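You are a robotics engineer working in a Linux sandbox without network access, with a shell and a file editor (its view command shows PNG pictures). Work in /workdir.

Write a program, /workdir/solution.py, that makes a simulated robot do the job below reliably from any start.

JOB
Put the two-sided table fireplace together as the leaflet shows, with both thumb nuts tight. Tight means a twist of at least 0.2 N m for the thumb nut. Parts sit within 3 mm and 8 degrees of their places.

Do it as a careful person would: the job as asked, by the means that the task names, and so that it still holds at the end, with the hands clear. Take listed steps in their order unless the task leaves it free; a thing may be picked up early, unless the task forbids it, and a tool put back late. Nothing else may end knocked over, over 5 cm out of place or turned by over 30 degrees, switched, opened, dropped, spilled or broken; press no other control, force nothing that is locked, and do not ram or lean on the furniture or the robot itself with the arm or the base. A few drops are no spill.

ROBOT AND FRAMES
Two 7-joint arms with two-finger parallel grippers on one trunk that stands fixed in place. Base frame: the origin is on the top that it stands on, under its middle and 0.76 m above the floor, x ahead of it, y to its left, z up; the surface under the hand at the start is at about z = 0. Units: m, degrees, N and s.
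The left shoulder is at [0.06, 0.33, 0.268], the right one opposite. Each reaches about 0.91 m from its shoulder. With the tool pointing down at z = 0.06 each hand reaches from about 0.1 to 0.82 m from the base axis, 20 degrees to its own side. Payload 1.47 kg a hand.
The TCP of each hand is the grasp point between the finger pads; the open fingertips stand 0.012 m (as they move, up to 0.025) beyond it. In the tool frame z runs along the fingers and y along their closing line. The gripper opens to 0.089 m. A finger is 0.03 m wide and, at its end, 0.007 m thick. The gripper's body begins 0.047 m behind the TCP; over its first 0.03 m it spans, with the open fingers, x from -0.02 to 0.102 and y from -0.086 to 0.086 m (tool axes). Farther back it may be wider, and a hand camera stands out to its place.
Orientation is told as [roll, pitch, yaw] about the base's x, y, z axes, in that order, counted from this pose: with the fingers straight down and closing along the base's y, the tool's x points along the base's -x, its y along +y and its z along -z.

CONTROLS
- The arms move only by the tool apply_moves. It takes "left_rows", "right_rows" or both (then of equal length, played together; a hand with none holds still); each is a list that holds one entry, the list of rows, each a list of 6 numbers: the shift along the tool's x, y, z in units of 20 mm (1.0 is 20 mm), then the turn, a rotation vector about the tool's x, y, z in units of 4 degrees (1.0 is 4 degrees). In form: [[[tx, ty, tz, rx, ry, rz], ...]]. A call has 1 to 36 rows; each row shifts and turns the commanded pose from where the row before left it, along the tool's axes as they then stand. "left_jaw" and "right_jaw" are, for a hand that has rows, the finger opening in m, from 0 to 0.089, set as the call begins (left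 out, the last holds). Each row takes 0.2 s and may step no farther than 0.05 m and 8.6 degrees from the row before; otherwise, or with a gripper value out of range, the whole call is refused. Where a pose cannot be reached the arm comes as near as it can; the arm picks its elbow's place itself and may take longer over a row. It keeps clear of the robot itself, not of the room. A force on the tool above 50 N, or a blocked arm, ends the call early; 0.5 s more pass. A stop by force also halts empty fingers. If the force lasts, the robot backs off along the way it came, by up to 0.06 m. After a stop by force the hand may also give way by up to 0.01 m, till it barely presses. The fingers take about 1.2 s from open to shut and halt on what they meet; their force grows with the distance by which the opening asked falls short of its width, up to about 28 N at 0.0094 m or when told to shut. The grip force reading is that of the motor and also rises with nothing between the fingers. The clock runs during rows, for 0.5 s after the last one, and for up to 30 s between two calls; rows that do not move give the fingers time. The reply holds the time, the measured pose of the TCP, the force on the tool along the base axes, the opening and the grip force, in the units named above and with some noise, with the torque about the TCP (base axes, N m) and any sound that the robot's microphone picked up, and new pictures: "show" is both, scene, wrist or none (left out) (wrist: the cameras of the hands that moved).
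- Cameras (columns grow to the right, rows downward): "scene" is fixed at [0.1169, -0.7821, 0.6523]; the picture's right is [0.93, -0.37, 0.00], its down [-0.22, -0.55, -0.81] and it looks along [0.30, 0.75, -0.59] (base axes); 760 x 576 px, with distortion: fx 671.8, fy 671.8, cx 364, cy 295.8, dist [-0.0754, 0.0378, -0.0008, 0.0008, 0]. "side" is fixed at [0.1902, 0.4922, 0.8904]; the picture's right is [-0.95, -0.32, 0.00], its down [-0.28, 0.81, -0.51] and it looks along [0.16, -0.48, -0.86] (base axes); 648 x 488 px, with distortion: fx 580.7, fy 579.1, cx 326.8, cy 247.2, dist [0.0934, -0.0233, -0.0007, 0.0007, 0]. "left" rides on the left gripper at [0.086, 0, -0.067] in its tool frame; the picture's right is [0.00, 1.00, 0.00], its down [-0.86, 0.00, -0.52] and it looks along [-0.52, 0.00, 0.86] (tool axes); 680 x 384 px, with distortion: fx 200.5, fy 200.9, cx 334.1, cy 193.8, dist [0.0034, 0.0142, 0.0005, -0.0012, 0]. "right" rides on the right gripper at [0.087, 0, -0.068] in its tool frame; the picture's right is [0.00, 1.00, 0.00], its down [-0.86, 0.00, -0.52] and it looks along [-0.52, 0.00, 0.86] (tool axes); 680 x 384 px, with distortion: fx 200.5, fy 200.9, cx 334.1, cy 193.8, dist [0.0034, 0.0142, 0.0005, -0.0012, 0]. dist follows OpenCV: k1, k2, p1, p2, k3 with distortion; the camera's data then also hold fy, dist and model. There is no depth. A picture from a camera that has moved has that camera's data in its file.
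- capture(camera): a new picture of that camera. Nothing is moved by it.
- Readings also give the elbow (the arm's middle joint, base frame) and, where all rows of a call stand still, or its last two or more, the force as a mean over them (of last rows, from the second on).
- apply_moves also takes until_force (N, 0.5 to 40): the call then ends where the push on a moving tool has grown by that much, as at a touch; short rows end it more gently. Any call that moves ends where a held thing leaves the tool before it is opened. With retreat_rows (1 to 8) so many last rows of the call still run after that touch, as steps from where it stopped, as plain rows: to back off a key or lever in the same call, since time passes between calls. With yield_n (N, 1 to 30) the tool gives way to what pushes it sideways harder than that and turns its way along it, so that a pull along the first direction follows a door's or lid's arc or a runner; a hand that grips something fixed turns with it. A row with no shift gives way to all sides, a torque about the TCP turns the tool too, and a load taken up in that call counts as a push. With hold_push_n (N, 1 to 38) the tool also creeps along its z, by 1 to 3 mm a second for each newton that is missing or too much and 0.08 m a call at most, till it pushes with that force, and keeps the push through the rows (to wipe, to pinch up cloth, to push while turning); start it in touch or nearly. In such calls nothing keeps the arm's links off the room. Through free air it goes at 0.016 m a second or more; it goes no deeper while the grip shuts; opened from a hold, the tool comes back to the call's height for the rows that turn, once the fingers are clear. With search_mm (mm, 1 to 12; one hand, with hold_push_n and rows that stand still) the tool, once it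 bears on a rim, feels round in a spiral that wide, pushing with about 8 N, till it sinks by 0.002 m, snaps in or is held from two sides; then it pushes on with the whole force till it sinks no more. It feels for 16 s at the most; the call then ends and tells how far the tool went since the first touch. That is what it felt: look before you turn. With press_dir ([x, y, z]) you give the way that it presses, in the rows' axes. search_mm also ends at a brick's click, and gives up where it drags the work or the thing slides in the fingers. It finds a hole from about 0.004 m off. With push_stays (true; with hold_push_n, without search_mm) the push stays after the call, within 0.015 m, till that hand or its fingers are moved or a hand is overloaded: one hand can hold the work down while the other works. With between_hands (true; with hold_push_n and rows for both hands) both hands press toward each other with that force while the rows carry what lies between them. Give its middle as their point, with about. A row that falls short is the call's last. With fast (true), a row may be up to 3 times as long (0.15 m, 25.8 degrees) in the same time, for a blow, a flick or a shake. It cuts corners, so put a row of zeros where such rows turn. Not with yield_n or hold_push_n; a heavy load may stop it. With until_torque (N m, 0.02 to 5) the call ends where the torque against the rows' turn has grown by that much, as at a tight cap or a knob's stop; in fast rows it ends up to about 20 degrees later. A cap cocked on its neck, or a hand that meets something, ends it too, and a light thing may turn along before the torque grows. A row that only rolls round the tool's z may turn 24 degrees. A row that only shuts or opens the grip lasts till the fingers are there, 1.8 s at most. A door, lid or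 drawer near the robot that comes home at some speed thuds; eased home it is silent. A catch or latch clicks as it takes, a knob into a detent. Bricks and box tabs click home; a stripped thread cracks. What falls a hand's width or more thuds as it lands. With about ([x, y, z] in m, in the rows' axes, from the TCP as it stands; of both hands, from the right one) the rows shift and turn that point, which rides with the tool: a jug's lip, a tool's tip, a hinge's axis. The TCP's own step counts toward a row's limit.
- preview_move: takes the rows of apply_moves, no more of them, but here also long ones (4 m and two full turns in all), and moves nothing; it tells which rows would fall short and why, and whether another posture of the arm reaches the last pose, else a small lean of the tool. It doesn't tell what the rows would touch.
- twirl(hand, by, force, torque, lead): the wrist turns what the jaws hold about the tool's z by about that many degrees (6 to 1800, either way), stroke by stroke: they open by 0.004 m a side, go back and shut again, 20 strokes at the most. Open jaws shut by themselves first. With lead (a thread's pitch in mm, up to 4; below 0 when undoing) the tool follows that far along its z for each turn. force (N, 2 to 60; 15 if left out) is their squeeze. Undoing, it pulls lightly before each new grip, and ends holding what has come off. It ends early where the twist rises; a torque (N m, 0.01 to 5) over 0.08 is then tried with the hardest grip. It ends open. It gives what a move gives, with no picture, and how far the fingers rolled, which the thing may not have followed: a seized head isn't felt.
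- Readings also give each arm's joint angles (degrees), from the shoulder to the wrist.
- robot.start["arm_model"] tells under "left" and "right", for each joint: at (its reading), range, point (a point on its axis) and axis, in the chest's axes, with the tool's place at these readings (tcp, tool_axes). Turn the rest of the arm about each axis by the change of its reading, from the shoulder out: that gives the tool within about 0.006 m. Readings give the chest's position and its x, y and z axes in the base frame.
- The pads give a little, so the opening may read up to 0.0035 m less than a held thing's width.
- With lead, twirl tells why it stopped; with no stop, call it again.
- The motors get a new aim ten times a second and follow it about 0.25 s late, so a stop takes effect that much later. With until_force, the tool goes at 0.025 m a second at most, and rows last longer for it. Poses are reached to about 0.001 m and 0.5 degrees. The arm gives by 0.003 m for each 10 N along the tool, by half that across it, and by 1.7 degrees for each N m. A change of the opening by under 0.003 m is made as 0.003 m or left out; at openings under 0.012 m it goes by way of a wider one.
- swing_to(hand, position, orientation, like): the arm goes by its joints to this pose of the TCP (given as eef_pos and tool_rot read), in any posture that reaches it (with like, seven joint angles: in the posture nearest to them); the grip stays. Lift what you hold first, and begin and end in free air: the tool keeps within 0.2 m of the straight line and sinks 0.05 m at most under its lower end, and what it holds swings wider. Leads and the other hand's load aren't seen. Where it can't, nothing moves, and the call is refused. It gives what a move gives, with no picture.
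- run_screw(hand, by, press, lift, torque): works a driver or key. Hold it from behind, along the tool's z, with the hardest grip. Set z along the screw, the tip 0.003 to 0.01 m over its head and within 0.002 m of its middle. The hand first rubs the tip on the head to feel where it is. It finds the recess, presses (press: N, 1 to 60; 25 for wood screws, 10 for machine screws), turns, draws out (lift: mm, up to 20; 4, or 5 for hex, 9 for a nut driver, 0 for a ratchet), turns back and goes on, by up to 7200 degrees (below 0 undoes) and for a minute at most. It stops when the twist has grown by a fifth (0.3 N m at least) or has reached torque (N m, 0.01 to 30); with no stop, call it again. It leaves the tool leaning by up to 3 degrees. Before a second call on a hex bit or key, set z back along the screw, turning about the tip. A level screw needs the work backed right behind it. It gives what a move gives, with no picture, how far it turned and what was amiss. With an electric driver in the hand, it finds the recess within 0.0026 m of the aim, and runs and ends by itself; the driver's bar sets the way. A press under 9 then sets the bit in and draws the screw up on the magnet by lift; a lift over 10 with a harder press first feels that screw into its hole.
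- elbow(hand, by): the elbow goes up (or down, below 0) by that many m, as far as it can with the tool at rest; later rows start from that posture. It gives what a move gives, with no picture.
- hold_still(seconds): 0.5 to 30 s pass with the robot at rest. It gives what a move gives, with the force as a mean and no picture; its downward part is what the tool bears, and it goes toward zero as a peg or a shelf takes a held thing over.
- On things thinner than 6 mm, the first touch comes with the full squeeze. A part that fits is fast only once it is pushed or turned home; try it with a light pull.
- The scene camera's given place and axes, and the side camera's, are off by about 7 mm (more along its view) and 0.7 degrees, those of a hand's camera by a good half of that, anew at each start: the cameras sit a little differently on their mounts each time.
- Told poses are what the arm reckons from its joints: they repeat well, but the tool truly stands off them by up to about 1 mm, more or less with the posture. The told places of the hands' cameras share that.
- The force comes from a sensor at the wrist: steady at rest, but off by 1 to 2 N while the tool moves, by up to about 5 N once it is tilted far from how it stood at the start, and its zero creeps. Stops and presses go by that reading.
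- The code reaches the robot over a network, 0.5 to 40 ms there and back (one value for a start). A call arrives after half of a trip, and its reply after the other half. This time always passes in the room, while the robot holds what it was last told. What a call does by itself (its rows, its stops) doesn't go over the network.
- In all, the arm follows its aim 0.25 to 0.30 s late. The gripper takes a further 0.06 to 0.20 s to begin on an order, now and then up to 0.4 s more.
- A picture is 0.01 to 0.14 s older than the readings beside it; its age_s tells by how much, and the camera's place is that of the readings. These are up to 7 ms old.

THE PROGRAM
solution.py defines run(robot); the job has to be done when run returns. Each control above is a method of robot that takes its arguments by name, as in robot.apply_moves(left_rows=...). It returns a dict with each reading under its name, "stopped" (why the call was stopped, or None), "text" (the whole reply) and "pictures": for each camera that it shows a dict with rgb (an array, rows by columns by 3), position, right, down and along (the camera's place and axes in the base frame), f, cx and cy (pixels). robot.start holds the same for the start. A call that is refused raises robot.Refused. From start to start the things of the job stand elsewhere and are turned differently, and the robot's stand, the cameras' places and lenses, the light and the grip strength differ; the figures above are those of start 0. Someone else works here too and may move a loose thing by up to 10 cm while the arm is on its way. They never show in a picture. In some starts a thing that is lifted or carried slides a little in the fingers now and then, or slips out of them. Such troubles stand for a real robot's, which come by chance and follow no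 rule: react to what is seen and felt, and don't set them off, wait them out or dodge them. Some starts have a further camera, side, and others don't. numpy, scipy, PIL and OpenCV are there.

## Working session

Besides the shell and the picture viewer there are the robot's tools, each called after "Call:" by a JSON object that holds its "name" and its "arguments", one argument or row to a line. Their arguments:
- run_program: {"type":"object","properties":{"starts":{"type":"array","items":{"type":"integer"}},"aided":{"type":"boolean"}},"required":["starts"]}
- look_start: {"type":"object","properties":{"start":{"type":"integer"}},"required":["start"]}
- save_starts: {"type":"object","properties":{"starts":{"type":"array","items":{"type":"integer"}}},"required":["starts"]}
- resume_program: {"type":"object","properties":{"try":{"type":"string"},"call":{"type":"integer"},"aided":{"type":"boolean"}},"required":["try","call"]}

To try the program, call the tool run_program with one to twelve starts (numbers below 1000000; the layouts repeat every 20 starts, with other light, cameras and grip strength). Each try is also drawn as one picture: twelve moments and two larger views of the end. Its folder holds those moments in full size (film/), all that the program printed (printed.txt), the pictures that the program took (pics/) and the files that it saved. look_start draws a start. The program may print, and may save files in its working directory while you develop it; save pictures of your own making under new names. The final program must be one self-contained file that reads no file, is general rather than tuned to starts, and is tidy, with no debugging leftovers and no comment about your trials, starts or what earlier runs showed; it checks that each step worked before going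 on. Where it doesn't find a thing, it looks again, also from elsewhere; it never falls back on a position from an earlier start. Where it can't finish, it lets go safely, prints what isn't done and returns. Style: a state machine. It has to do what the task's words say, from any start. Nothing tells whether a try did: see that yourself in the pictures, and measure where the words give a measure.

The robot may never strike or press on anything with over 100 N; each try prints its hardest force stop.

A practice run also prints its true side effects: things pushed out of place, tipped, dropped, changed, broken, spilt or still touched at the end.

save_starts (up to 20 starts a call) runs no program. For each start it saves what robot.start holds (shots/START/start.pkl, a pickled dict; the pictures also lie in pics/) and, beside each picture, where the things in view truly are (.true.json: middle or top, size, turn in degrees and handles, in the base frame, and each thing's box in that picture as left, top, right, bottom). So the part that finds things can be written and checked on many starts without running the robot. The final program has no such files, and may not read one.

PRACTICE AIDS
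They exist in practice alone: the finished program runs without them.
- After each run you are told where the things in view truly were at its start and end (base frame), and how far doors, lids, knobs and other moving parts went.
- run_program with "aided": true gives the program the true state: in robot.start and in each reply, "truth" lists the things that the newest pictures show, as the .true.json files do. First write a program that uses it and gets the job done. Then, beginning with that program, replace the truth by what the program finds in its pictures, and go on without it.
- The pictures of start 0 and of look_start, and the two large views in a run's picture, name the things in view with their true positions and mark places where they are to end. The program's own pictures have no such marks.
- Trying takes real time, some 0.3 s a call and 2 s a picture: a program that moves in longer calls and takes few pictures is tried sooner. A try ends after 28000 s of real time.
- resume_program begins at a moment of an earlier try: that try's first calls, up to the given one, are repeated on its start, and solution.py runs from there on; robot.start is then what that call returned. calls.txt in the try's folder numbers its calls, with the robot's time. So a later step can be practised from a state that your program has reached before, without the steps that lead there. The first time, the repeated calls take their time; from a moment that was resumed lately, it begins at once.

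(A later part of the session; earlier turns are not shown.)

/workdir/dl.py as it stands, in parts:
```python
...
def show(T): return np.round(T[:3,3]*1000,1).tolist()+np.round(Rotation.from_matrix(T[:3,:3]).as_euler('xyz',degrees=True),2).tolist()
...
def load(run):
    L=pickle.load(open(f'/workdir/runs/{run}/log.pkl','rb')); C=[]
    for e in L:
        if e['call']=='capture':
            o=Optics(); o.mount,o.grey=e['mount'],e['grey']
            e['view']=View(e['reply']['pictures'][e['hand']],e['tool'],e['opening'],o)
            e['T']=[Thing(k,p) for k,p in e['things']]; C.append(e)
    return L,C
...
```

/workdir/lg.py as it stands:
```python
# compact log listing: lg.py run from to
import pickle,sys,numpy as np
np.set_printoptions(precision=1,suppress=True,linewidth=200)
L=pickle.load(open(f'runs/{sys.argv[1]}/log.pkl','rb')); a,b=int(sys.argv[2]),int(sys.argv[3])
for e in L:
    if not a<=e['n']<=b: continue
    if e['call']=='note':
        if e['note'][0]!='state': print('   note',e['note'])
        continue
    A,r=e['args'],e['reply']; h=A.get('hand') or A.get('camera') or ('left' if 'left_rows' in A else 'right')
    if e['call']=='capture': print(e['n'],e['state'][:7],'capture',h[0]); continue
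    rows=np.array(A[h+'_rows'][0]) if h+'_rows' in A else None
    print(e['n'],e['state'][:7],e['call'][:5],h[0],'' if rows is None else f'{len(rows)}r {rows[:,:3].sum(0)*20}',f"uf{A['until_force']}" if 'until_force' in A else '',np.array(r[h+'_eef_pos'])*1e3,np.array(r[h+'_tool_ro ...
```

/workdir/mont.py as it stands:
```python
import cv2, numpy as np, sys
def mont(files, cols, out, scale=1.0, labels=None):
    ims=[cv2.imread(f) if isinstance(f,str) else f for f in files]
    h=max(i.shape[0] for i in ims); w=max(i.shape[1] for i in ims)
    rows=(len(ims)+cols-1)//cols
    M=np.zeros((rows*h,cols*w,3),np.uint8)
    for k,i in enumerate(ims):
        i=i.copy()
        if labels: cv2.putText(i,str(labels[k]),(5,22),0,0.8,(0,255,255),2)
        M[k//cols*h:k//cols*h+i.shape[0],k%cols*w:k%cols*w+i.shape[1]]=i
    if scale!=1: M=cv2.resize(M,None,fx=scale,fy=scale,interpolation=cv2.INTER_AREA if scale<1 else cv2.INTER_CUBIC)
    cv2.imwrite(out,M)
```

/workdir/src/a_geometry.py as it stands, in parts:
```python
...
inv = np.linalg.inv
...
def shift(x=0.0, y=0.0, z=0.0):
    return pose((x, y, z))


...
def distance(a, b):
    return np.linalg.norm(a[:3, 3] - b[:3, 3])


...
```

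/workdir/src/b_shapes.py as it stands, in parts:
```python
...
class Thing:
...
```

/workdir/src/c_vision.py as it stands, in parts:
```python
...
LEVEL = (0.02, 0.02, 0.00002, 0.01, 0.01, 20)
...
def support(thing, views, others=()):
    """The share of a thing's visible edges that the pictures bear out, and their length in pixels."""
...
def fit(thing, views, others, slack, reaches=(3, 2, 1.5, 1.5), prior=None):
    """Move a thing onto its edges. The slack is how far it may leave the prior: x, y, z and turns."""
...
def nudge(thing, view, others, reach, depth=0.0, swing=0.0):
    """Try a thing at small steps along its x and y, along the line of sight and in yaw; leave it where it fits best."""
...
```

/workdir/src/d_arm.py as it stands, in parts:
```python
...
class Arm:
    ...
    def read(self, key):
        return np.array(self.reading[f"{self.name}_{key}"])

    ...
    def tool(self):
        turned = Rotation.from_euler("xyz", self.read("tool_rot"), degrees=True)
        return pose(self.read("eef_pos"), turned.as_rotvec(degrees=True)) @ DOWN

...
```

```bash
cd /workdir
python3 lg.py 017_start9 192 226 | cut -c1-175; echo; python3 lg.py 017_start14 218 233 | cut -c1-175
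```

```text
192 align capture l
193 align apply l 3r [57.4  0.7 15.2]  [349.6  63.9 217.4] [  0.   14.6 180. ] F [ 0.7  0.3 -1.3] w 40.0 [ -0.7   0.1 144.9] 
194 align apply l 4r [-3.8 -0.  14.8] uf4 [348.5  64.3 200.9] [  0.   14.6 180. ] F [ 0.8  0.2 -1.1] w 40.0 [  0.4  -0.3 128.4] 
195 align hold_ r   [ 292.1 -564.6  419.9] [  0.   -0.2 -90.3] F [-0.1 -0.1  0.7] w 27.5 [  0.3  -0.  128.7] 
196 align capture l
197 enter apply l 1r [0.1 0.7 0.1]  [349.2  62.9 201.8] [   0.2   14.  -180. ] F [ 0.8 -0.1 -1.5] w 40.0 [ -0.    0.5 129.3] 
198 enter apply l 5r [-4. -0. 16.] uf4 [348.9  63.5 184.8] [  0.1  14.1 180. ] F [ 0.5  0.5 -1.4] w 40.0 [  0.2  -0.2 112.4] 
199 enter apply l 2r [ 0.2  0.1 -0.1]  [348.9  63.5 185. ] [  0.2  14.1 180. ] F [ 0.7  0.3 -1.4] w 40.0 [  0.2  -0.1 112.6] 
200 enter apply l 19r [-2.7 -0.  10.7] uf1.5 [349.4  63.7 178.5] [  0.1  14.  180. ] F [ 0.5  0.3 -1.5] w 40.0 [ -0.2  -0.4 106. ] the force on the tool changed 
201 enter apply l 3r [-0.2 -0.   1. ]  [348.8  63.8 176.5] [  0.1  14.  180. ] F [ 0.6  0.3 -1.6] w 40.0 [  0.4  -0.5 104. ] 
202 enter apply l 2r [ 0.9  0.6 -3.8]  [349.7  62.8 181.3] [  0.2  14.1 180. ] F [ 0.5  0.1 -1.8] w 40.0 [ -0.6   0.6 108.9] 
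203 enter apply l 12r [-1.7 -0.   6.8] uf1.5 [349.9  62.8 179.4] [  0.1  14.  180. ] F [ 0.6  0.  -1.5] w 40.0 [ -0.7   0.5 106.9] the force on the tool changed 
204 enter apply l 3r [-0.2 -0.   1. ]  [350.3  62.9 178.3] [   0.1   14.2 -180. ] F [0.8 1.1 0.7] w 40.0 [ -1.2   0.4 105.9] 
205 enter apply l 2r [-0.8 -0.9 -3.3]  [347.8  63.9 180.8] [  0.2  14.1 180. ] F [ 0.8 -0.1 -1.7] w 40.0 [  1.3  -0.5 108.4] 
206 enter apply l 12r [-1.7 -0.   6.8] uf1.5 [348.7  64.2 177.7] [  0.1  14.1 180. ] F [ 1.6  0.3 -2. ] w 40.0 [  0.4  -0.9 105.3] the force on the tool changed 
207 enter apply l 3r [-0.2 -0.   1. ]  [348.9  63.9 176.8] [  0.1  14.1 180. ] F [ 1.2  0.6 -1.3] w 40.0 [  0.2  -0.6 104.4] 
208 enter apply l 2r [ 1.5 -0.5 -2.6]  [349.4  64.1 179.9] [  0.2  14.1 180. ] F [ 0.7 -0.3 -1.5] w 40.0 [ -0.3  -0.7 107.5] 
209 enter apply l 12r [-1.7 -0.   6.8] uf1.5 [349.7  64.4 172.3] [  0.1  14.  180. ] F [ 0.6  0.1 -1.5] w 40.0 [-0.5 -1.1 99.8] 
210 lower apply l 33r [-23.5  -0.1  93.3] uf3.0 [349.6  63.7 118.7] [  0.2  14.1 180. ] F [ 0.4  0.4 -0.9] w 40.0 [-0.5 -0.3 46.3] the force on the tool changed 
211 lower apply l 1r [-0. -0. -0.]  [349.6  63.7 118.5] [  0.2  14.1 180. ] F [ 0.7  0.2 -1.4] w 40.0 [-0.5 -0.3 46.1] 
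212 lower apply l 15r [-10.3  -0.   41. ] uf4.5 [349.6  63.9  90.5] [  0.2  14.1 180. ] F [ 0.7  0.4 -1.5] w 40.0 [-0.5 -0.5 18.1] the force on the tool changed 
213 lower apply l 1r [ 0.  -0.1  0. ]  [349.6  63.9  90.6] [  0.2  14.1 180. ] F [ 0.6  0.1 -2. ] w 40.0 [-0.5 -0.5 18.2] 
214 lower apply l 5r [-3.4 -0.  13.7] uf6.0 [349.6  63.9  90.6] [  0.1  14.1 180. ] F [ 0.3  0.5 -1.3] w 40.0 [-0.5 -0.6 18.2] the force on the tool changed 
215 lower apply l 1r [-0.  -0.1 -0. ]  [349.6  63.9  90.4] [   0.2   14.1 -180. ] F [ 0.4  0.3 -1. ] w 40.0 [-0.5 -0.5 18. ] 
216 lower apply l 5r [-3.4 -0.  13.8] uf7.5 [349.6  63.9  90.6] [  0.1  14.1 180. ] F [ 0.2  0.1 -1.8] w 40.0 [-0.5 -0.6 18.2] the force on the tool changed 
217 lower apply l 1r [-0.1  0.  -0. ]  [349.6  63.9  90.4] [  0.2  14.1 180. ] F [ 0.3  0.4 -0.8] w 40.0 [-0.5 -0.5 18. ] 
218 lower apply l 5r [-3.4 -0.  13.8] uf9.0 [349.6  63.9  90.4] [   0.2   14.1 -180. ] F [ 0.4  0.3 -1.7] w 40.0 [-0.5 -0.5 18. ] the force on the tool changed 
219 lower apply l 1r [-0. -0. -0.]  [349.6  63.9  90.5] [  0.1  14.1 180. ] F [ 0.1  0.5 -1.9] w 40.0 [-0.5 -0.6 18.1] 
220 lower apply l 5r [-3.4 -0.  13.6] uf10 [349.6  63.9  90.5] [  0.2  14.1 180. ] F [-0.3  0.8 -1. ] w 40.0 [-0.5 -0.5 18.1] the force on the tool changed 
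221 lower apply l 1r [-0.2 -0.1 -0. ]  [349.6  63.9  90.4] [  0.1  14.1 180. ] F [ 0.2 -0.2 -0.5] w 40.0 [-0.5 -0.6 18. ] 
222 lower apply l 5r [-3.5 -0.  13.6] uf10 [349.5  64.1  90.4] [   0.2   14.1 -180. ] F [ 0.5  0.3 -1.4] w 40.0 [-0.4 -0.7 18. ] the force on the tool changed 
223 recover apply l 32r [  31.2    0.3 -122.1] uf12 [349.9  64.1 216.4] [  0.2  14.1 180. ] F [ 0.3  0.6 -1.5] w 40.0 [ -0.8  -0.7 144. ] 
224 carry swing l   [288.9  63.5 216.7] [  0.2  14.1 180. ] F [ 0.7  0.3 -1.2] w 40.0 [ 60.2   0.1 144.3] 
225 align hold_ r   [ 292.1 -564.6  419.9] [  0.   -0.2 -90.3] F [ 0.2 -0.3  0.7] w 27.5 [ 60.1   0.2 143.7] 
226 align capture l

218 enter apply l 2r [ 0.5 -0.2  0.1]  [398.4  65.1 186.9] [  -0.1   14.6 -179.9] F [ 0.6 -0.3 -1.4] w 40.0 [ -0.6  -0.6 112.5] 
219 enter apply l 19r [-2.7 -0.  10.7] uf1.5 [398.9  64.8 179.8] [  -0.1   14.6 -179.9] F [ 0.8 -0.2 -1.4] w 40.0 [ -1.1  -0.3 105.4] the force on the tool changed 
220 enter apply l 3r [-0.2 -0.   1. ]  [398.8  64.4 179.4] [   0.    14.6 -179.9] F [-0.6  0.2  1.2] w 40.0 [ -1.    0.2 105. ] 
221 enter apply l 2r [-0.4 -0.2 -2.7]  [397.6  64.7 181. ] [  -0.1   14.6 -179.9] F [ 0.8 -0.3 -1.3] w 40.0 [  0.2  -0.2 106.6] 
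222 enter apply l 12r [-1.7 -0.   6.8] uf1.5 [398.1  65.  173.6] [  -0.1   14.6 -179.9] F [ 0.5 -0.4 -1.4] w 40.0 [-0.3 -0.5 99.2] 
223 lower apply l 33r [-23.9  -0.   93.3] uf3.0 [398.2  65.3 108.7] [  -0.1   14.6 -179.8] F [ 0.2 -0.2 -1.4] w 40.0 [-0.4 -0.8 34.3] the force on the tool changed 
224 lower apply l 1r [-0.1 -0.1 -0. ]  [398.2  65.  108.8] [  -0.1   14.6 -179.9] F [ 0.3 -0.2 -1.3] w 40.0 [-0.4 -0.5 34.4] 
225 lower apply l 11r [-7.5 -0.  29.2] uf4.5 [398.3  65.1  78.1] [  -0.1   14.6 -179.9] F [ 0.5 -0.3 -1.1] w 40.0 [-0.5 -0.6  3.7] 
226 lower apply l 13r [-3.2 -0.  12.6] uf4.5 [398.3  65.5  76.3] [  -0.1   14.6 -179.9] F [ 0.   0.  -1.4] w 40.0 [-0.5 -1.   1.9] the force on the tool changed 
227 lower apply l 1r [-0.2 -0.1 -0.1]  [398.3  65.3  76.3] [  -0.1   14.6 -179.9] F [ 0.2 -0.3 -1.3] w 40.0 [-0.5 -0.8  1.9] 
228 lower apply l 11r [-2.7 -0.  10.4] uf6.0 [398.2  64.5  74.5] [   0.    14.8 -179.9] F [ 0.5 -0.6  0. ] w 40.0 [-0.5  0.1  0.1] the force on the tool changed 
229 release apply l 1r [0. 0. 0.]  [398.5  65.   74.7] [   0.3   14.6 -179.9] F [-1.7 -1.1  0.7] w 48.4 [-0.7 -0.2  0.3] 
230 verify apply l 8r [  7.5   0.1 -29. ] uf4 [398.9  64.9  88.4] [   0.4   14.6 -179.8] F [-0.7  0.   1.8] w 48.4  the force on the tool changed 
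231 recover apply l 1r [0. 0. 0.]  [398.2  65.4  86.4] [   0.3   14.4 -179.8] F [ 0.5 -0.1  0.3] w 48.4  
232 recover apply l 30r [  29.2    0.3 -112.9] uf12 [399.   65.4 205. ] [   0.4   14.4 -179.8] F [ 0.8 -0.4 -0.1] w 48.4  
233 survey swing l   [379.5 200.6 260.1] [ 0.   0.3 90.1] F [ 0.7 -0.4  0.1] w 48.4  
```

```bash
cd /workdir && python3 lg.py 017_start9 227 282 | cut -c1-150 | grep -v "hold_\|capture"; python3 - <<'E'
exec(open('dl.py').read())
L,C=load('017_start9')
for e in L:
    if e['call']=='note' and 185<e['n']<285 and e['note'][1] in('align','enter','release') and e['note'][3] is not None: print(e['n'],e['note'][1],show(e['note'][3]))
for e in L:
    if e['call']=='apply_moves' and 209<e['n']<223: print(e['n'],e['reply']['left_moment'],end=' ')
E
```

```text
227 align apply l 4r [58.2 -0.5 14.8]  [349.9  63.8 216.4] [  0.   14.3 179.9] F [ 0.5  0.1 -1.6] w 40.0 [ -0.7  -0.1 143.9] 
228 align apply l 4r [-3.7 -0.  14.4] uf4 [349.1  63.4 201.4] [ -0.1  14.4 179.8] F [ 0.4  0.3 -1.5] w 40.0 [ -0.    0.3 128.9] 
231 enter apply l 1r [0.1 0.6 0.1]  [349.1  63.4 201.6] [ -0.1  14.4 179.9] F [ 0.5  0.4 -1.5] w 40.0 [ -0.1  -0.3 129.3] 
232 enter apply l 5r [-4. -0. 16.] uf4 [349.3  63.4 184.5] [ -0.1  14.4 179.9] F [ 0.6  0.4 -1.4] w 40.0 [ -0.3  -0.3 112.2] 
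233 enter apply l 2r [ 0.8 -0.6 -0.2]  [350.3  64.  185.4] [  0.   14.  179.8] F [ 0.5  0.1 -1.7] w 40.0 [ -1.   -0.8 112.9] 
234 enter apply l 19r [-2.7 -0.  10.7] uf1.5 [350.4  63.7 178.2] [  0.2  13.9 179.9] F [ 0.1  0.  -0.3] w 40.0 [ -1.1  -0.4 105.7] the force on the to
235 enter apply l 3r [-0.2 -0.   1. ]  [350.4  63.7 178.2] [  0.2  13.9 179.9] F [-0.1  0.2  0. ] w 40.0 [ -1.1  -0.4 105.7] 
236 enter apply l 2r [-0.5 -0.9 -2.1]  [349.8  65.  179.4] [  0.1  13.8 179.9] F [ 0.6  0.2 -1.6] w 40.0 [ -0.4  -1.8 106.9] 
237 enter apply l 12r [-1.7 -0.   6.8] uf1.5 [349.8  64.4 172.2] [  0.1  13.9 179.9] F [ 0.5  0.2 -1.4] w 40.0 [-0.5 -1.2 99.7] 
238 lower apply l 33r [-23.5  -0.2  93.8] uf3.0 [350.   64.3 164.1] [  0.1  13.8 179.9] F [-0.1  0.4 -1.6] w 40.0 [-0.6 -1.1 91.6] the force on the to
239 lower apply l 1r [-0.1  0.  -0. ]  [350.   64.2 164.1] [  0.1  13.9 179.9] F [ 0.1  0.1 -1.8] w 40.0 [-0.7 -1.  91.6] 
240 lower apply l 30r [-21.3   0.   85.1] uf4.5 [349.6  64.2 162.1] [  0.2  13.9 179.9] F [-0.3  0.4 -1.3] w 40.0 [-0.3 -0.9 89.6] the force on the to
241 lower apply l 1r [-0.2  0.  -0. ]  [349.7  64.3 161.7] [  0.1  13.8 179.8] F [-2.2  0.  -0.7] w 40.0 [-0.3 -1.  89.2] 
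242 lower apply l 29r [-20.6   0.   83.1] uf6.0 [349.4  64.6 137.1] [  0.1  13.8 179.9] F [-0.1  0.4 -1.6] w 40.0 [ 0.  -1.4 64.6] the force on the to
243 lower apply l 1r [-0.1  0.  -0. ]  [349.4  64.3 137.5] [  0.2  13.9 179.9] F [ 0.2  0.3 -1.5] w 40.0 [-0.1 -1.  65. ] 
244 lower apply l 21r [-14.5   0.1  58.9] uf7.5 [349.6  64.6  90.4] [  0.2  14.  179.9] F [-0.7  1.3 -0.1] w 40.0 [-0.3 -1.3 17.9] the force on the to
245 lower apply l 1r [-0.3 -0.2 -0.1]  [349.7  64.6  90.8] [  0.1  13.9 179.9] F [ 0.7  0.2 -1.9] w 40.0 [-0.3 -1.4 18.3] 
246 lower apply l 5r [-3.4  0.  13.6] uf9.0 [349.6  64.7  90.6] [  0.1  13.9 179.9] F [ 0.5  0.2 -1.8] w 40.0 [-0.2 -1.5 18.1] the force on the tool c
247 lower apply l 1r [0.  0.1 0. ]  [349.6  64.7  90.7] [  0.1  13.9 179.9] F [ 0.6  0.2 -1.6] w 40.0 [-0.2 -1.5 18.2] 
248 lower apply l 5r [-3.4  0.  13.7] uf10 [349.8  64.4  90.5] [   0.3   14.3 -180. ] F [ 0.6  0.2 -1.6] w 40.0 [-0.7 -1.1 18.2] the force on the tool
249 lower apply l 1r [0. 0. 0.]  [349.8  64.7  90.5] [  0.   14.1 180. ] F [ 0.3  1.2 -0.2] w 40.0 [-0.6 -1.6 18.1] 
250 lower apply l 5r [-3.4  0.1 13.7] uf10 [349.5  64.7  90. ] [  0.   14.2 179.9] F [-0.9  1.8  0.4] w 40.0 [-0.3 -1.6 17.6] the force on the tool ch
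251 lower apply l 1r [-0.3 -0.3 -0.1]  [349.5  64.7  90.4] [ -0.2  14.  179.9] F [ 0.9  0.4 -1.8] w 40.0 [-0.2 -1.7 17.9] 
252 lower apply l 5r [-3.3 -0.  13.2] uf10 [349.4  64.9  90.1] [  0.1  14.3 179.9] F [ 0.6  0.5 -1.4] w 40.0 [-0.3 -1.7 17.8] the force on the tool ch
253 lower apply l 1r [ 0. -0.  0.]  [349.4  64.7  90.5] [  0.1  14.4 179.9] F [ 0.6  0.3 -1.1] w 40.0 [-0.4 -1.5 18.2] 
254 lower apply l 5r [-3.3 -0.  13.3] uf10 [349.3  65.1  89.9] [  0.1  14.2 179.9] F [-2.6  2.2  2.7] w 40.0 [-0.1 -1.9 17.5] the force on the tool ch
255 recover apply l 32r [  30.5    0.1 -122.8] uf12 [350.9  64.7 215.4] [  0.1  14.  179.8] F [ 0.7  0.2 -1.7] w 40.0 [ -1.6  -1.5 142.9] 
256 carry swing l   [289.1  62.9 216.9] [  0.   14.  179.8] F [ 0.9  0.2 -1.5] w 40.0 [ 60.2   0.5 144.4] 
259 align apply l 4r [58.2 -0.8 14.7]  [349.2  64.3 216.3] [  0.2  14.4 179.9] F [ 0.4  0.2 -1.6] w 40.0 [ -0.   -0.2 143.7] 
260 align apply l 4r [-3.7 -0.  14.4] uf4 [349.2  64.  201.4] [  0.2  14.4 179.8] F [ 0.4  0.2 -1.5] w 40.0 [ -0.    0.1 128.8] 
263 enter apply l 1r [-0.3  0.6  0.5]  [349.2  63.9 201. ] [  0.2  14.4 179.8] F [ 0.2  0.3 -1.4] w 40.0 [ -0.2  -0.4 129. ] 
264 enter apply l 5r [-4.1 -0.  16. ] uf4 [349.5  63.2 184.1] [  0.2  14.4 179.9] F [ 0.6  0.4 -1.6] w 40.0 [ -0.5   0.2 112.1] 
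265 enter apply l 2r [-0.1 -1.2 -0.5]  [348.9  64.6 185.2] [  0.2  14.4 179.8] F [ 0.8  0.4 -1.7] w 40.0 [  0.1  -1.1 113.2] 
266 enter apply l 19r [-2.7 -0.  10.7] uf1.5 [349.1  64.6 173.4] [  0.2  14.4 179.9] F [ 0.6  0.3 -1.4] w 40.0 [ -0.1  -1.2 101.4] 
267 lower apply l 33r [-24.   -0.2  94.5] uf3.0 [349.6  64.8 144.9] [  0.2  14.4 179.9] F [ 0.1  0.6 -1.7] w 40.0 [-0.6 -1.4 72.9] the force on the to
268 lower apply l 1r [-0.1 -0.1 -0. ]  [349.6  64.7 145. ] [  0.2  14.4 179.9] F [ 0.3  0.5 -1.9] w 40.0 [-0.6 -1.3 73. ] 
269 lower apply l 23r [-16.9  -0.2  66.7] uf4.5 [349.8  64.4 114.2] [  0.2  14.4 179.9] F [ 0.2  0.4 -1.5] w 40.0 [-0.8 -1.  42.2] the force on the to
270 lower apply l 1r [-0.1 -0.  -0. ]  [349.8  64.3 114.2] [  0.2  14.4 179.9] F [ 0.7  0.1 -1.5] w 40.0 [-0.8 -0.9 42.2] 
271 lower apply l 13r [-9.3 -0.2 37. ] uf6.0 [349.8  64.4  90.9] [  0.3  13.9 179.8] F [ 0.1  0.3 -1.7] w 40.0 [-0.5 -0.9 18.7] the force on the tool 
272 lower apply l 1r [-0.1 -0.  -0. ]  [349.8  64.1  90.7] [  0.4  13.9 179.8] F [ 0.3 -0.4 -0.8] w 40.0 [-0.5 -0.5 18.5] 
273 lower apply l 5r [-3.6 -0.  14.4] uf7.5 [349.8  64.1  90.8] [  0.3  13.9 179.8] F [ 0.4 -0.1 -1.4] w 40.0 [-0.5 -0.6 18.6] the force on the tool c
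274 lower apply l 1r [-0.   0.1 -0. ]  [349.8  64.1  90.7] [  0.3  14.  179.8] F [ 0.4 -0.2 -0.4] w 40.0 [-0.5 -0.6 18.5] 
275 lower apply l 5r [-3.6 -0.  14.3] uf9.0 [349.7  64.1  90.4] [  0.3  14.2 179.9] F [-0.4  0.5  0.1] w 40.0 [-0.6 -0.6 18.3] the force on the tool c
276 lower apply l 1r [-0.2 -0.1 -0.1]  [349.7  64.1  90.4] [  0.3  14.2 179.9] F [-0.6  0.5 -0.6] w 40.0 [-0.6 -0.6 18.3] 
277 lower apply l 5r [-3.5 -0.  13.9] uf10 [349.6  64.3  89.9] [  0.4  14.6 180. ] F [-1.1  0.9  0.1] w 40.0 [-0.7 -0.8 17.9] the force on the tool ch
278 lower apply l 1r [-0.4 -0.2 -0.1]  [349.8  64.   90.4] [ -0.1  14.4 179.9] F [ 0.8  0.  -1.1] w 40.0 [-0.8 -0.8 18.4] 
279 lower apply l 5r [-3.4 -0.  13.4] uf10 [349.   64.3  89.2] [  0.1  14.7 179.9] F [ 0.7  0.2 -1.6] w 40.0 [-0.2 -0.9 17.3] the force on the tool ch
280 lower apply l 1r [ 0. -0.  0.]  [349.5  64.4  89.9] [  0.3  14.2 180. ] F [ 0.   0.1 -1.3] w 40.0 [-0.4 -0.9 17.8] 
281 lower apply l 5r [-3.2 -0.  12.7] uf10 [349.1  64.9  89.2] [  0.4  14.5 180. ] F [-0.2  0.7 -2.2] w 40.0 [-0.2 -1.4 17.2] the force on the tool ch
282 lower apply l 1r [-0.2 -0.1 -0. ]  [349.2  64.4  89.9] [  0.   14.3 179.9] F [ 0.3  0.  -1.7] w 40.0 [-0.1 -1.1 17.8] 
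190 align [21.3, 0.0, 36.7, 180.0, -15.0, 180.0]
196 enter [21.1, -0.2, 36.4, 179.93, -14.15, -179.99]
224 align [21.1, -0.2, 36.4, 179.93, -14.15, -179.99]
230 enter [21.0, -0.2, 36.4, 179.9, -14.06, -179.95]
256 align [21.0, -0.2, 36.4, 179.9, -14.06, -179.95]
262 enter [21.2, -0.1, 36.0, 179.89, -14.22, -179.94]
210 [-0.03, 0.15, -0.02] 211 [-0.05, 0.14, -0.02] 212 [-0.07, 0.13, -0.03] 213 [-0.01, 0.14, -0.02] 214 [-0.02, 0.15, -0.02] 215 [-0.06, 0.09, -0.02] 216 [-0.03, 0.08, -0.02] 217 [-0.05, 0.08, -0.02] 218 [-0.05, 0.08, -0.03] 219 [-0.07, 0.1, -0.03] 220 [-0.06, 0.07, -0.02] 221 [-0.04, 0.05, -0.02] 222 [-0.05, 0.12, -0.02] 
```

```bash
cd /workdir && python3 - <<'E'
import pickle,numpy as np
np.set_printoptions(precision=3,suppress=True,linewidth=200)
L=pickle.load(open('runs/017_start9/log.pkl','rb')); L={e['n']:e for e in L if e['call']!='note'}
F0=np.mean([L[n]['reply']['left_ft_force'] for n in (227,228,231,232,259,260)],0); M0=np.mean([L[n]['reply']['left_moment'] for n in (227,228,231,232,259,260)],0)
for n in (220,241,244,249,250,254,275,277,283,284,285,286,287,288):
    r=L[n]['reply']; print(n,L[n]['state'],np.array(r['left_ft_force'])-F0,np.array(r['left_moment'])-M0,np.array(r['left_eef_pos'])*1e3,r['left_tool_rot'])
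E
cat > t38.py <<'E'
# stops in 'lower' per step: height above seat
import pickle,sys,numpy as np
from collections import defaultdict
for run in sys.argv[1:]:
    L=pickle.load(open(f'runs/{run}/log.pkl','rb')); D=defaultdict(list); P={}
    for e in L:
        if e['call']=='apply_moves' and e['state']=='lower' and e['reply']['stopped'] and e['step'] in(3,4) and 'off' in e:
            h='left' if 'left_rows' in e['args'] else 'right'; D[e['step']].append(round(e['off'][2]*1e3)); P[e['step']]=(h[0],e['reply'][h+'_tool_rot'],e['reply'][h+'_grip_width'])
    print(run,*[(P[k],v[:8]) for k,v in D.items()])
E
python3 t38.py $(ls runs | grep -E "^01[3467]")
```

```text
220 lower [-0.767  0.533  0.517] [-0.008 -0.025  0.008] [349.6  63.9  90.5] [0.2, 14.1, 180.0]
241 lower [-2.667 -0.267  0.817] [-0.008  0.075 -0.022] [349.7  64.3 161.7] [0.1, 13.8, 179.8]
244 lower [-1.167  1.033  1.417] [-0.048 -0.065  0.018] [349.6  64.6  90.4] [0.2, 14.0, 179.9]
249 lower [-0.167  0.933  1.317] [-0.068 -0.005  0.018] [349.8  64.7  90.5] [0.0, 14.1, 180.0]
250 lower [-1.367  1.533  1.917] [-0.098 -0.055  0.018] [349.5  64.7  90. ] [0.0, 14.2, 179.9]
254 lower [-3.067  1.933  4.217] [-0.118 -0.155  0.068] [349.3  65.1  89.9] [0.1, 14.2, 179.9]
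275 lower [-0.867  0.233  1.617] [ 0.012 -0.035  0.018] [349.7  64.1  90.4] [0.3, 14.2, 179.9]
277 lower [-1.567  0.633  1.617] [ 0.012 -0.075  0.018] [349.6  64.3  89.9] [0.4, 14.6, 180.0]
283 lower [ 0.033 -0.067  0.017] [ 0.012  0.015 -0.002] [349.2  64.5  89.2] [0.2, 14.8, 179.9]
284 lower [ 0.033  0.033 -0.083] [ 0.002  0.015 -0.002] [349.1  64.5  89.4] [0.2, 14.8, 179.9]
285 lower [-0.067  0.133  0.017] [-0.008  0.005 -0.002] [349.1  64.9  76.4] [0.2, 14.8, 180.0]
286 lower [-1.467  0.533  3.717] [ 0.132  0.005 -0.002] [349.5  64.4  73.1] [0.2, 14.8, 179.9]
287 release [-1.967 -0.567  1.517] [ 0.042 -0.115 -0.012] [349.2  64.3  73.1] [0.3, 14.5, 179.9]
288 verify [0.033 0.033 1.417] [-0.008 -0.025 -0.012] [349.2  64.7 103. ] [0.4, 14.4, 179.9]
013_start11 (('l', [0.0, 15.0, 179.5], 0.04), [0]) (('l', [-0.1, 15.1, 179.6], 0.04), [44, 0])
013_start12
013_start3 (('l', [0.1, 14.9, -179.9], 0.0401), [1]) (('l', [-0.1, 15.2, -179.8], 0.0401), [13, 13, 0])
013_start5 (('l', [-0.1, 20.2, -179.9], 0.0399), [18, 1]) (('l', [0.0, 15.2, 179.9], 0.0399), [0])
014_start12 (('l', [0.0, 15.0, -179.8], 0.04), [13, 1]) (('l', [0.0, 14.9, -179.9], 0.04), [61, 10, 1])
014_start2 (('l', [-0.1, 16.4, 179.7], 0.04), [0]) (('l', [0.0, 16.5, -179.8], 0.04), [73, 14, 13, 5, 5, 5, 5])
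014_start4 (('l', [0.6, 15.1, -179.8], 0.0399), [24, 15, 15, 14, 13, 0]) (('l', [0.0, 14.9, -179.8], 0.0399), [18, 0])
014_start6 (('l', [0.0, 15.1, -179.9], 0.0399), [24, 0]) (('l', [0.0, 15.1, 180.0], 0.0399), [0])
014_start7 (('l', [-0.2, 15.2, -179.8], 0.04), [1]) (('l', [-0.1, 15.8, -179.6], 0.04), [2, 2, 1])
014_start8
016_start1
016_start2 (('l', [0.2, 14.7, 180.0], 0.04), [0]) (('l', [-0.1, 15.9, -180.0], 0.04), [53, 17, 17, 17, 16, 17, 0])
016_start20 (('l', [-0.1, 15.6, 90.0], 0.0561), [2, 2, 2]) (('l', [0.3, 15.2, 180.0], 0.0401), [70, 42, 1])
016_start8 (('l', [0.1, 14.8, 179.8], 0.0401), [0]) (('l', [0.0, 16.3, -179.6], 0.0401), [91, 88, 88, 86, 83, 3, 2, 2])
017_start13 (('l', [-0.1, 14.8, -179.8], 0.0402), [61, 31, 13, 6, 0]) (('l', [-0.2, 14.7, -179.6], 0.0402), [35, 22, 0])
017_start14 (('l', [-0.1, 14.9, -180.0], 0.04), [77, 43, 0]) (('l', [0.0, 14.8, -179.9], 0.04), [34, 2, 0])
017_start15 (('l', [0.1, 15.6, 179.8], 0.0399), [0]) (('l', [0.0, 15.5, 180.0], 0.0399), [36, 0])
017_start2 (('l', [0.2, 15.0, 179.9], 0.04), [13, 13, 0]) (('l', [-0.5, 15.3, 180.0], 0.04), [82, 68, 17, 16, 16, 16, 15, 0])
017_start9 (('l', [0.3, 15.1, 179.5], 0.04), [18, 18, 18, 1]) (('l', [0.2, 14.8, 179.9], 0.04), [46, 18, 18, 18, 18, 18, 18, 92])
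```

```bash
cd /workdir
cat > t39.py <<'E'
# pooled support of the assembly in align views: true pose vs displaced poses
exec(open('dl.py').read())
rng=np.random.default_rng(0)
def pooled(things,view,others):
    marks=np.array([support(t,[view],others) for t in things if t.kind!='glass pane']); return marks[:,0]@marks[:,1]/(marks[:,1].sum()+10)
from collections import defaultdict
R=defaultdict(list)
for run in sys.argv[1:]:
    L,C=load(run); last=None
    for e in C:
        if e['state']!='align': last=None; continue
        if last: last=None; continue
        last=e; v=e['view']; T=e['T']; A=T[:1+e['step']]; loose=T[1+e['step']:]
        held=min((t for t in loose if t.kind==e['part']),key=lambda t:0); held=Thing(e['part'],v.tool@inv(e['hold']))
        if support(A[0],[v],A+[held])[1]<200 and e['step']<12: continue
        anchor=A[12] if e['step']>11 else A[0]
        def trial(frame,nud):
            mv=lambda f:[Thing(t.kind,f@inv(anchor.pose)@t.pose) for t in A]
            o=[x for x,t in zip(mv(frame),A) if t is not anchor]+[held]; s=Thing(anchor.kind,frame)
            if nud: nudge(s,v,o,.004,swing=1)
            fit(s,[v],o,LEVEL); M=mv(s.pose); return pooled(M,v,M+[held]),support(s,[v],o)[0],distance(s.pose,anchor.pose)*1e3
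        a=trial(anchor.pose,0); b=trial(anchor.pose,1); ang=rng.uniform(0,6.3); c=trial(shift(.015*np.cos(ang),.015*np.sin(ang))@anchor.pose,1)
        R[e['step']].append([*a,*b,*c[:2]])
for k in sorted(R): r=np.array(R[k]); print(k,len(r),'plain min',r[:,:2].min(0),'d',r[:,2].max().round(1),'nudged min',r[:,3:5].min(0),'d',r[:,5].max().round(1),'false max',r[:,6:].max(0))
E
python3 t39.py 017_start13 017_start9 017_start14 017_start15 017_start2 016_start8
```

```text
0 6 plain min [0.81 0.82] d 1.9 nudged min [0.84 0.85] d 2.6 false max [0.89 0.9 ]
1 6 plain min [0.8  0.85] d 0.6 nudged min [0.8  0.85] d 0.6 false max [0.83 0.84]
2 6 plain min [0.76 0.78] d 1.7 nudged min [0.76 0.78] d 1.7 false max [0.24 0.33]
3 6 plain min [0.65 0.69] d 1.4 nudged min [0.65 0.7 ] d 1.5 false max [0.49 0.56]
4 8 plain min [0.58 0.67] d 1.3 nudged min [0.58 0.68] d 1.4 false max [0.45 0.55]
5 6 plain min [0.58 0.74] d 1.5 nudged min [0.58 0.74] d 1.6 false max [0.23 0.22]
6 6 plain min [0.6  0.75] d 1.8 nudged min [0.59 0.75] d 1.8 false max [0.2  0.24]
7 6 plain min [0.53 0.75] d 1.5 nudged min [0.53 0.75] d 1.5 false max [0.4 0.6]
8 10 plain min [0.47 0.67] d 0.9 nudged min [0.47 0.67] d 1.5 false max [0.39 0.57]
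9 6 plain min [0.6  0.86] d 1.8 nudged min [0.6  0.86] d 1.8 false max [0.46 0.76]
10 7 plain min [0.58 0.67] d 1.2 nudged min [0.56 0.67] d 1.4 false max [0.48 0.66]
11 11 plain min [0.36 0.31] d 1.6 nudged min [0.25 0.25] d 4.2 false max [0.25 0.39]
12 5 plain min [0.57 0.61] d 1.0 nudged min [0.57 0.61] d 1.3 false max [0.45 0.48]
13 9 plain min [0.49 0.5 ] d 1.8 nudged min [0.53 0.59] d 2.6 false max [0.43 0.45]
```

```bash
cd /workdir && python3 - <<'E'
import pickle,glob,numpy as np
np.set_printoptions(precision=1,suppress=True,linewidth=200)
for f in sorted(glob.glob('runs/0*/log.pkl')):
    if not f[5:8] in ('008','013','014','016','017'): continue
    L=[e for e in pickle.load(open(f,'rb')) if isinstance(e,dict) and e.get('call') not in ('note','truth')]
    for i,e in enumerate(L):
        s=e['reply'].get('stopped') if 'reply' in e else None
        if s and 'left the tool' in s:
            h='left' if 'left hand' in s else 'right'
            print(f[5:-8],e['n'],e['state'],'step',e['step'],s[:28],'z',[round(x['reply'][h+'_eef_pos'][2]*1e3) for x in L[i-3:i+1]],'t',[x['reply']['t'] for x in L[i-3:i+1]],'w',e['reply'][h+'_grip_width'])
E
```

```text
008_start3 319 carry step 8 stopped in row 1 (left hand) z [48, 48, 69, 74] t [598.2, 599.6, 600.7, 601.3] w 0.0
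013_start3 81 carry step 1 stopped in row 4 (left hand) z [36, 36, 56, 208] t [201.4, 202.7, 204.1, 205.4] w 0.0
016_start1 120 carry step 2 stopped in row 5 (right hand z [32, 32, 52, 211] t [263.8, 265.1, 266.7, 268.3] w 0.0
017_start2 466 carry step 11 stopped in row 4 (right hand z [61, 61, 81, 226] t [829.0, 830.4, 831.9, 833.3] w 0.0
```

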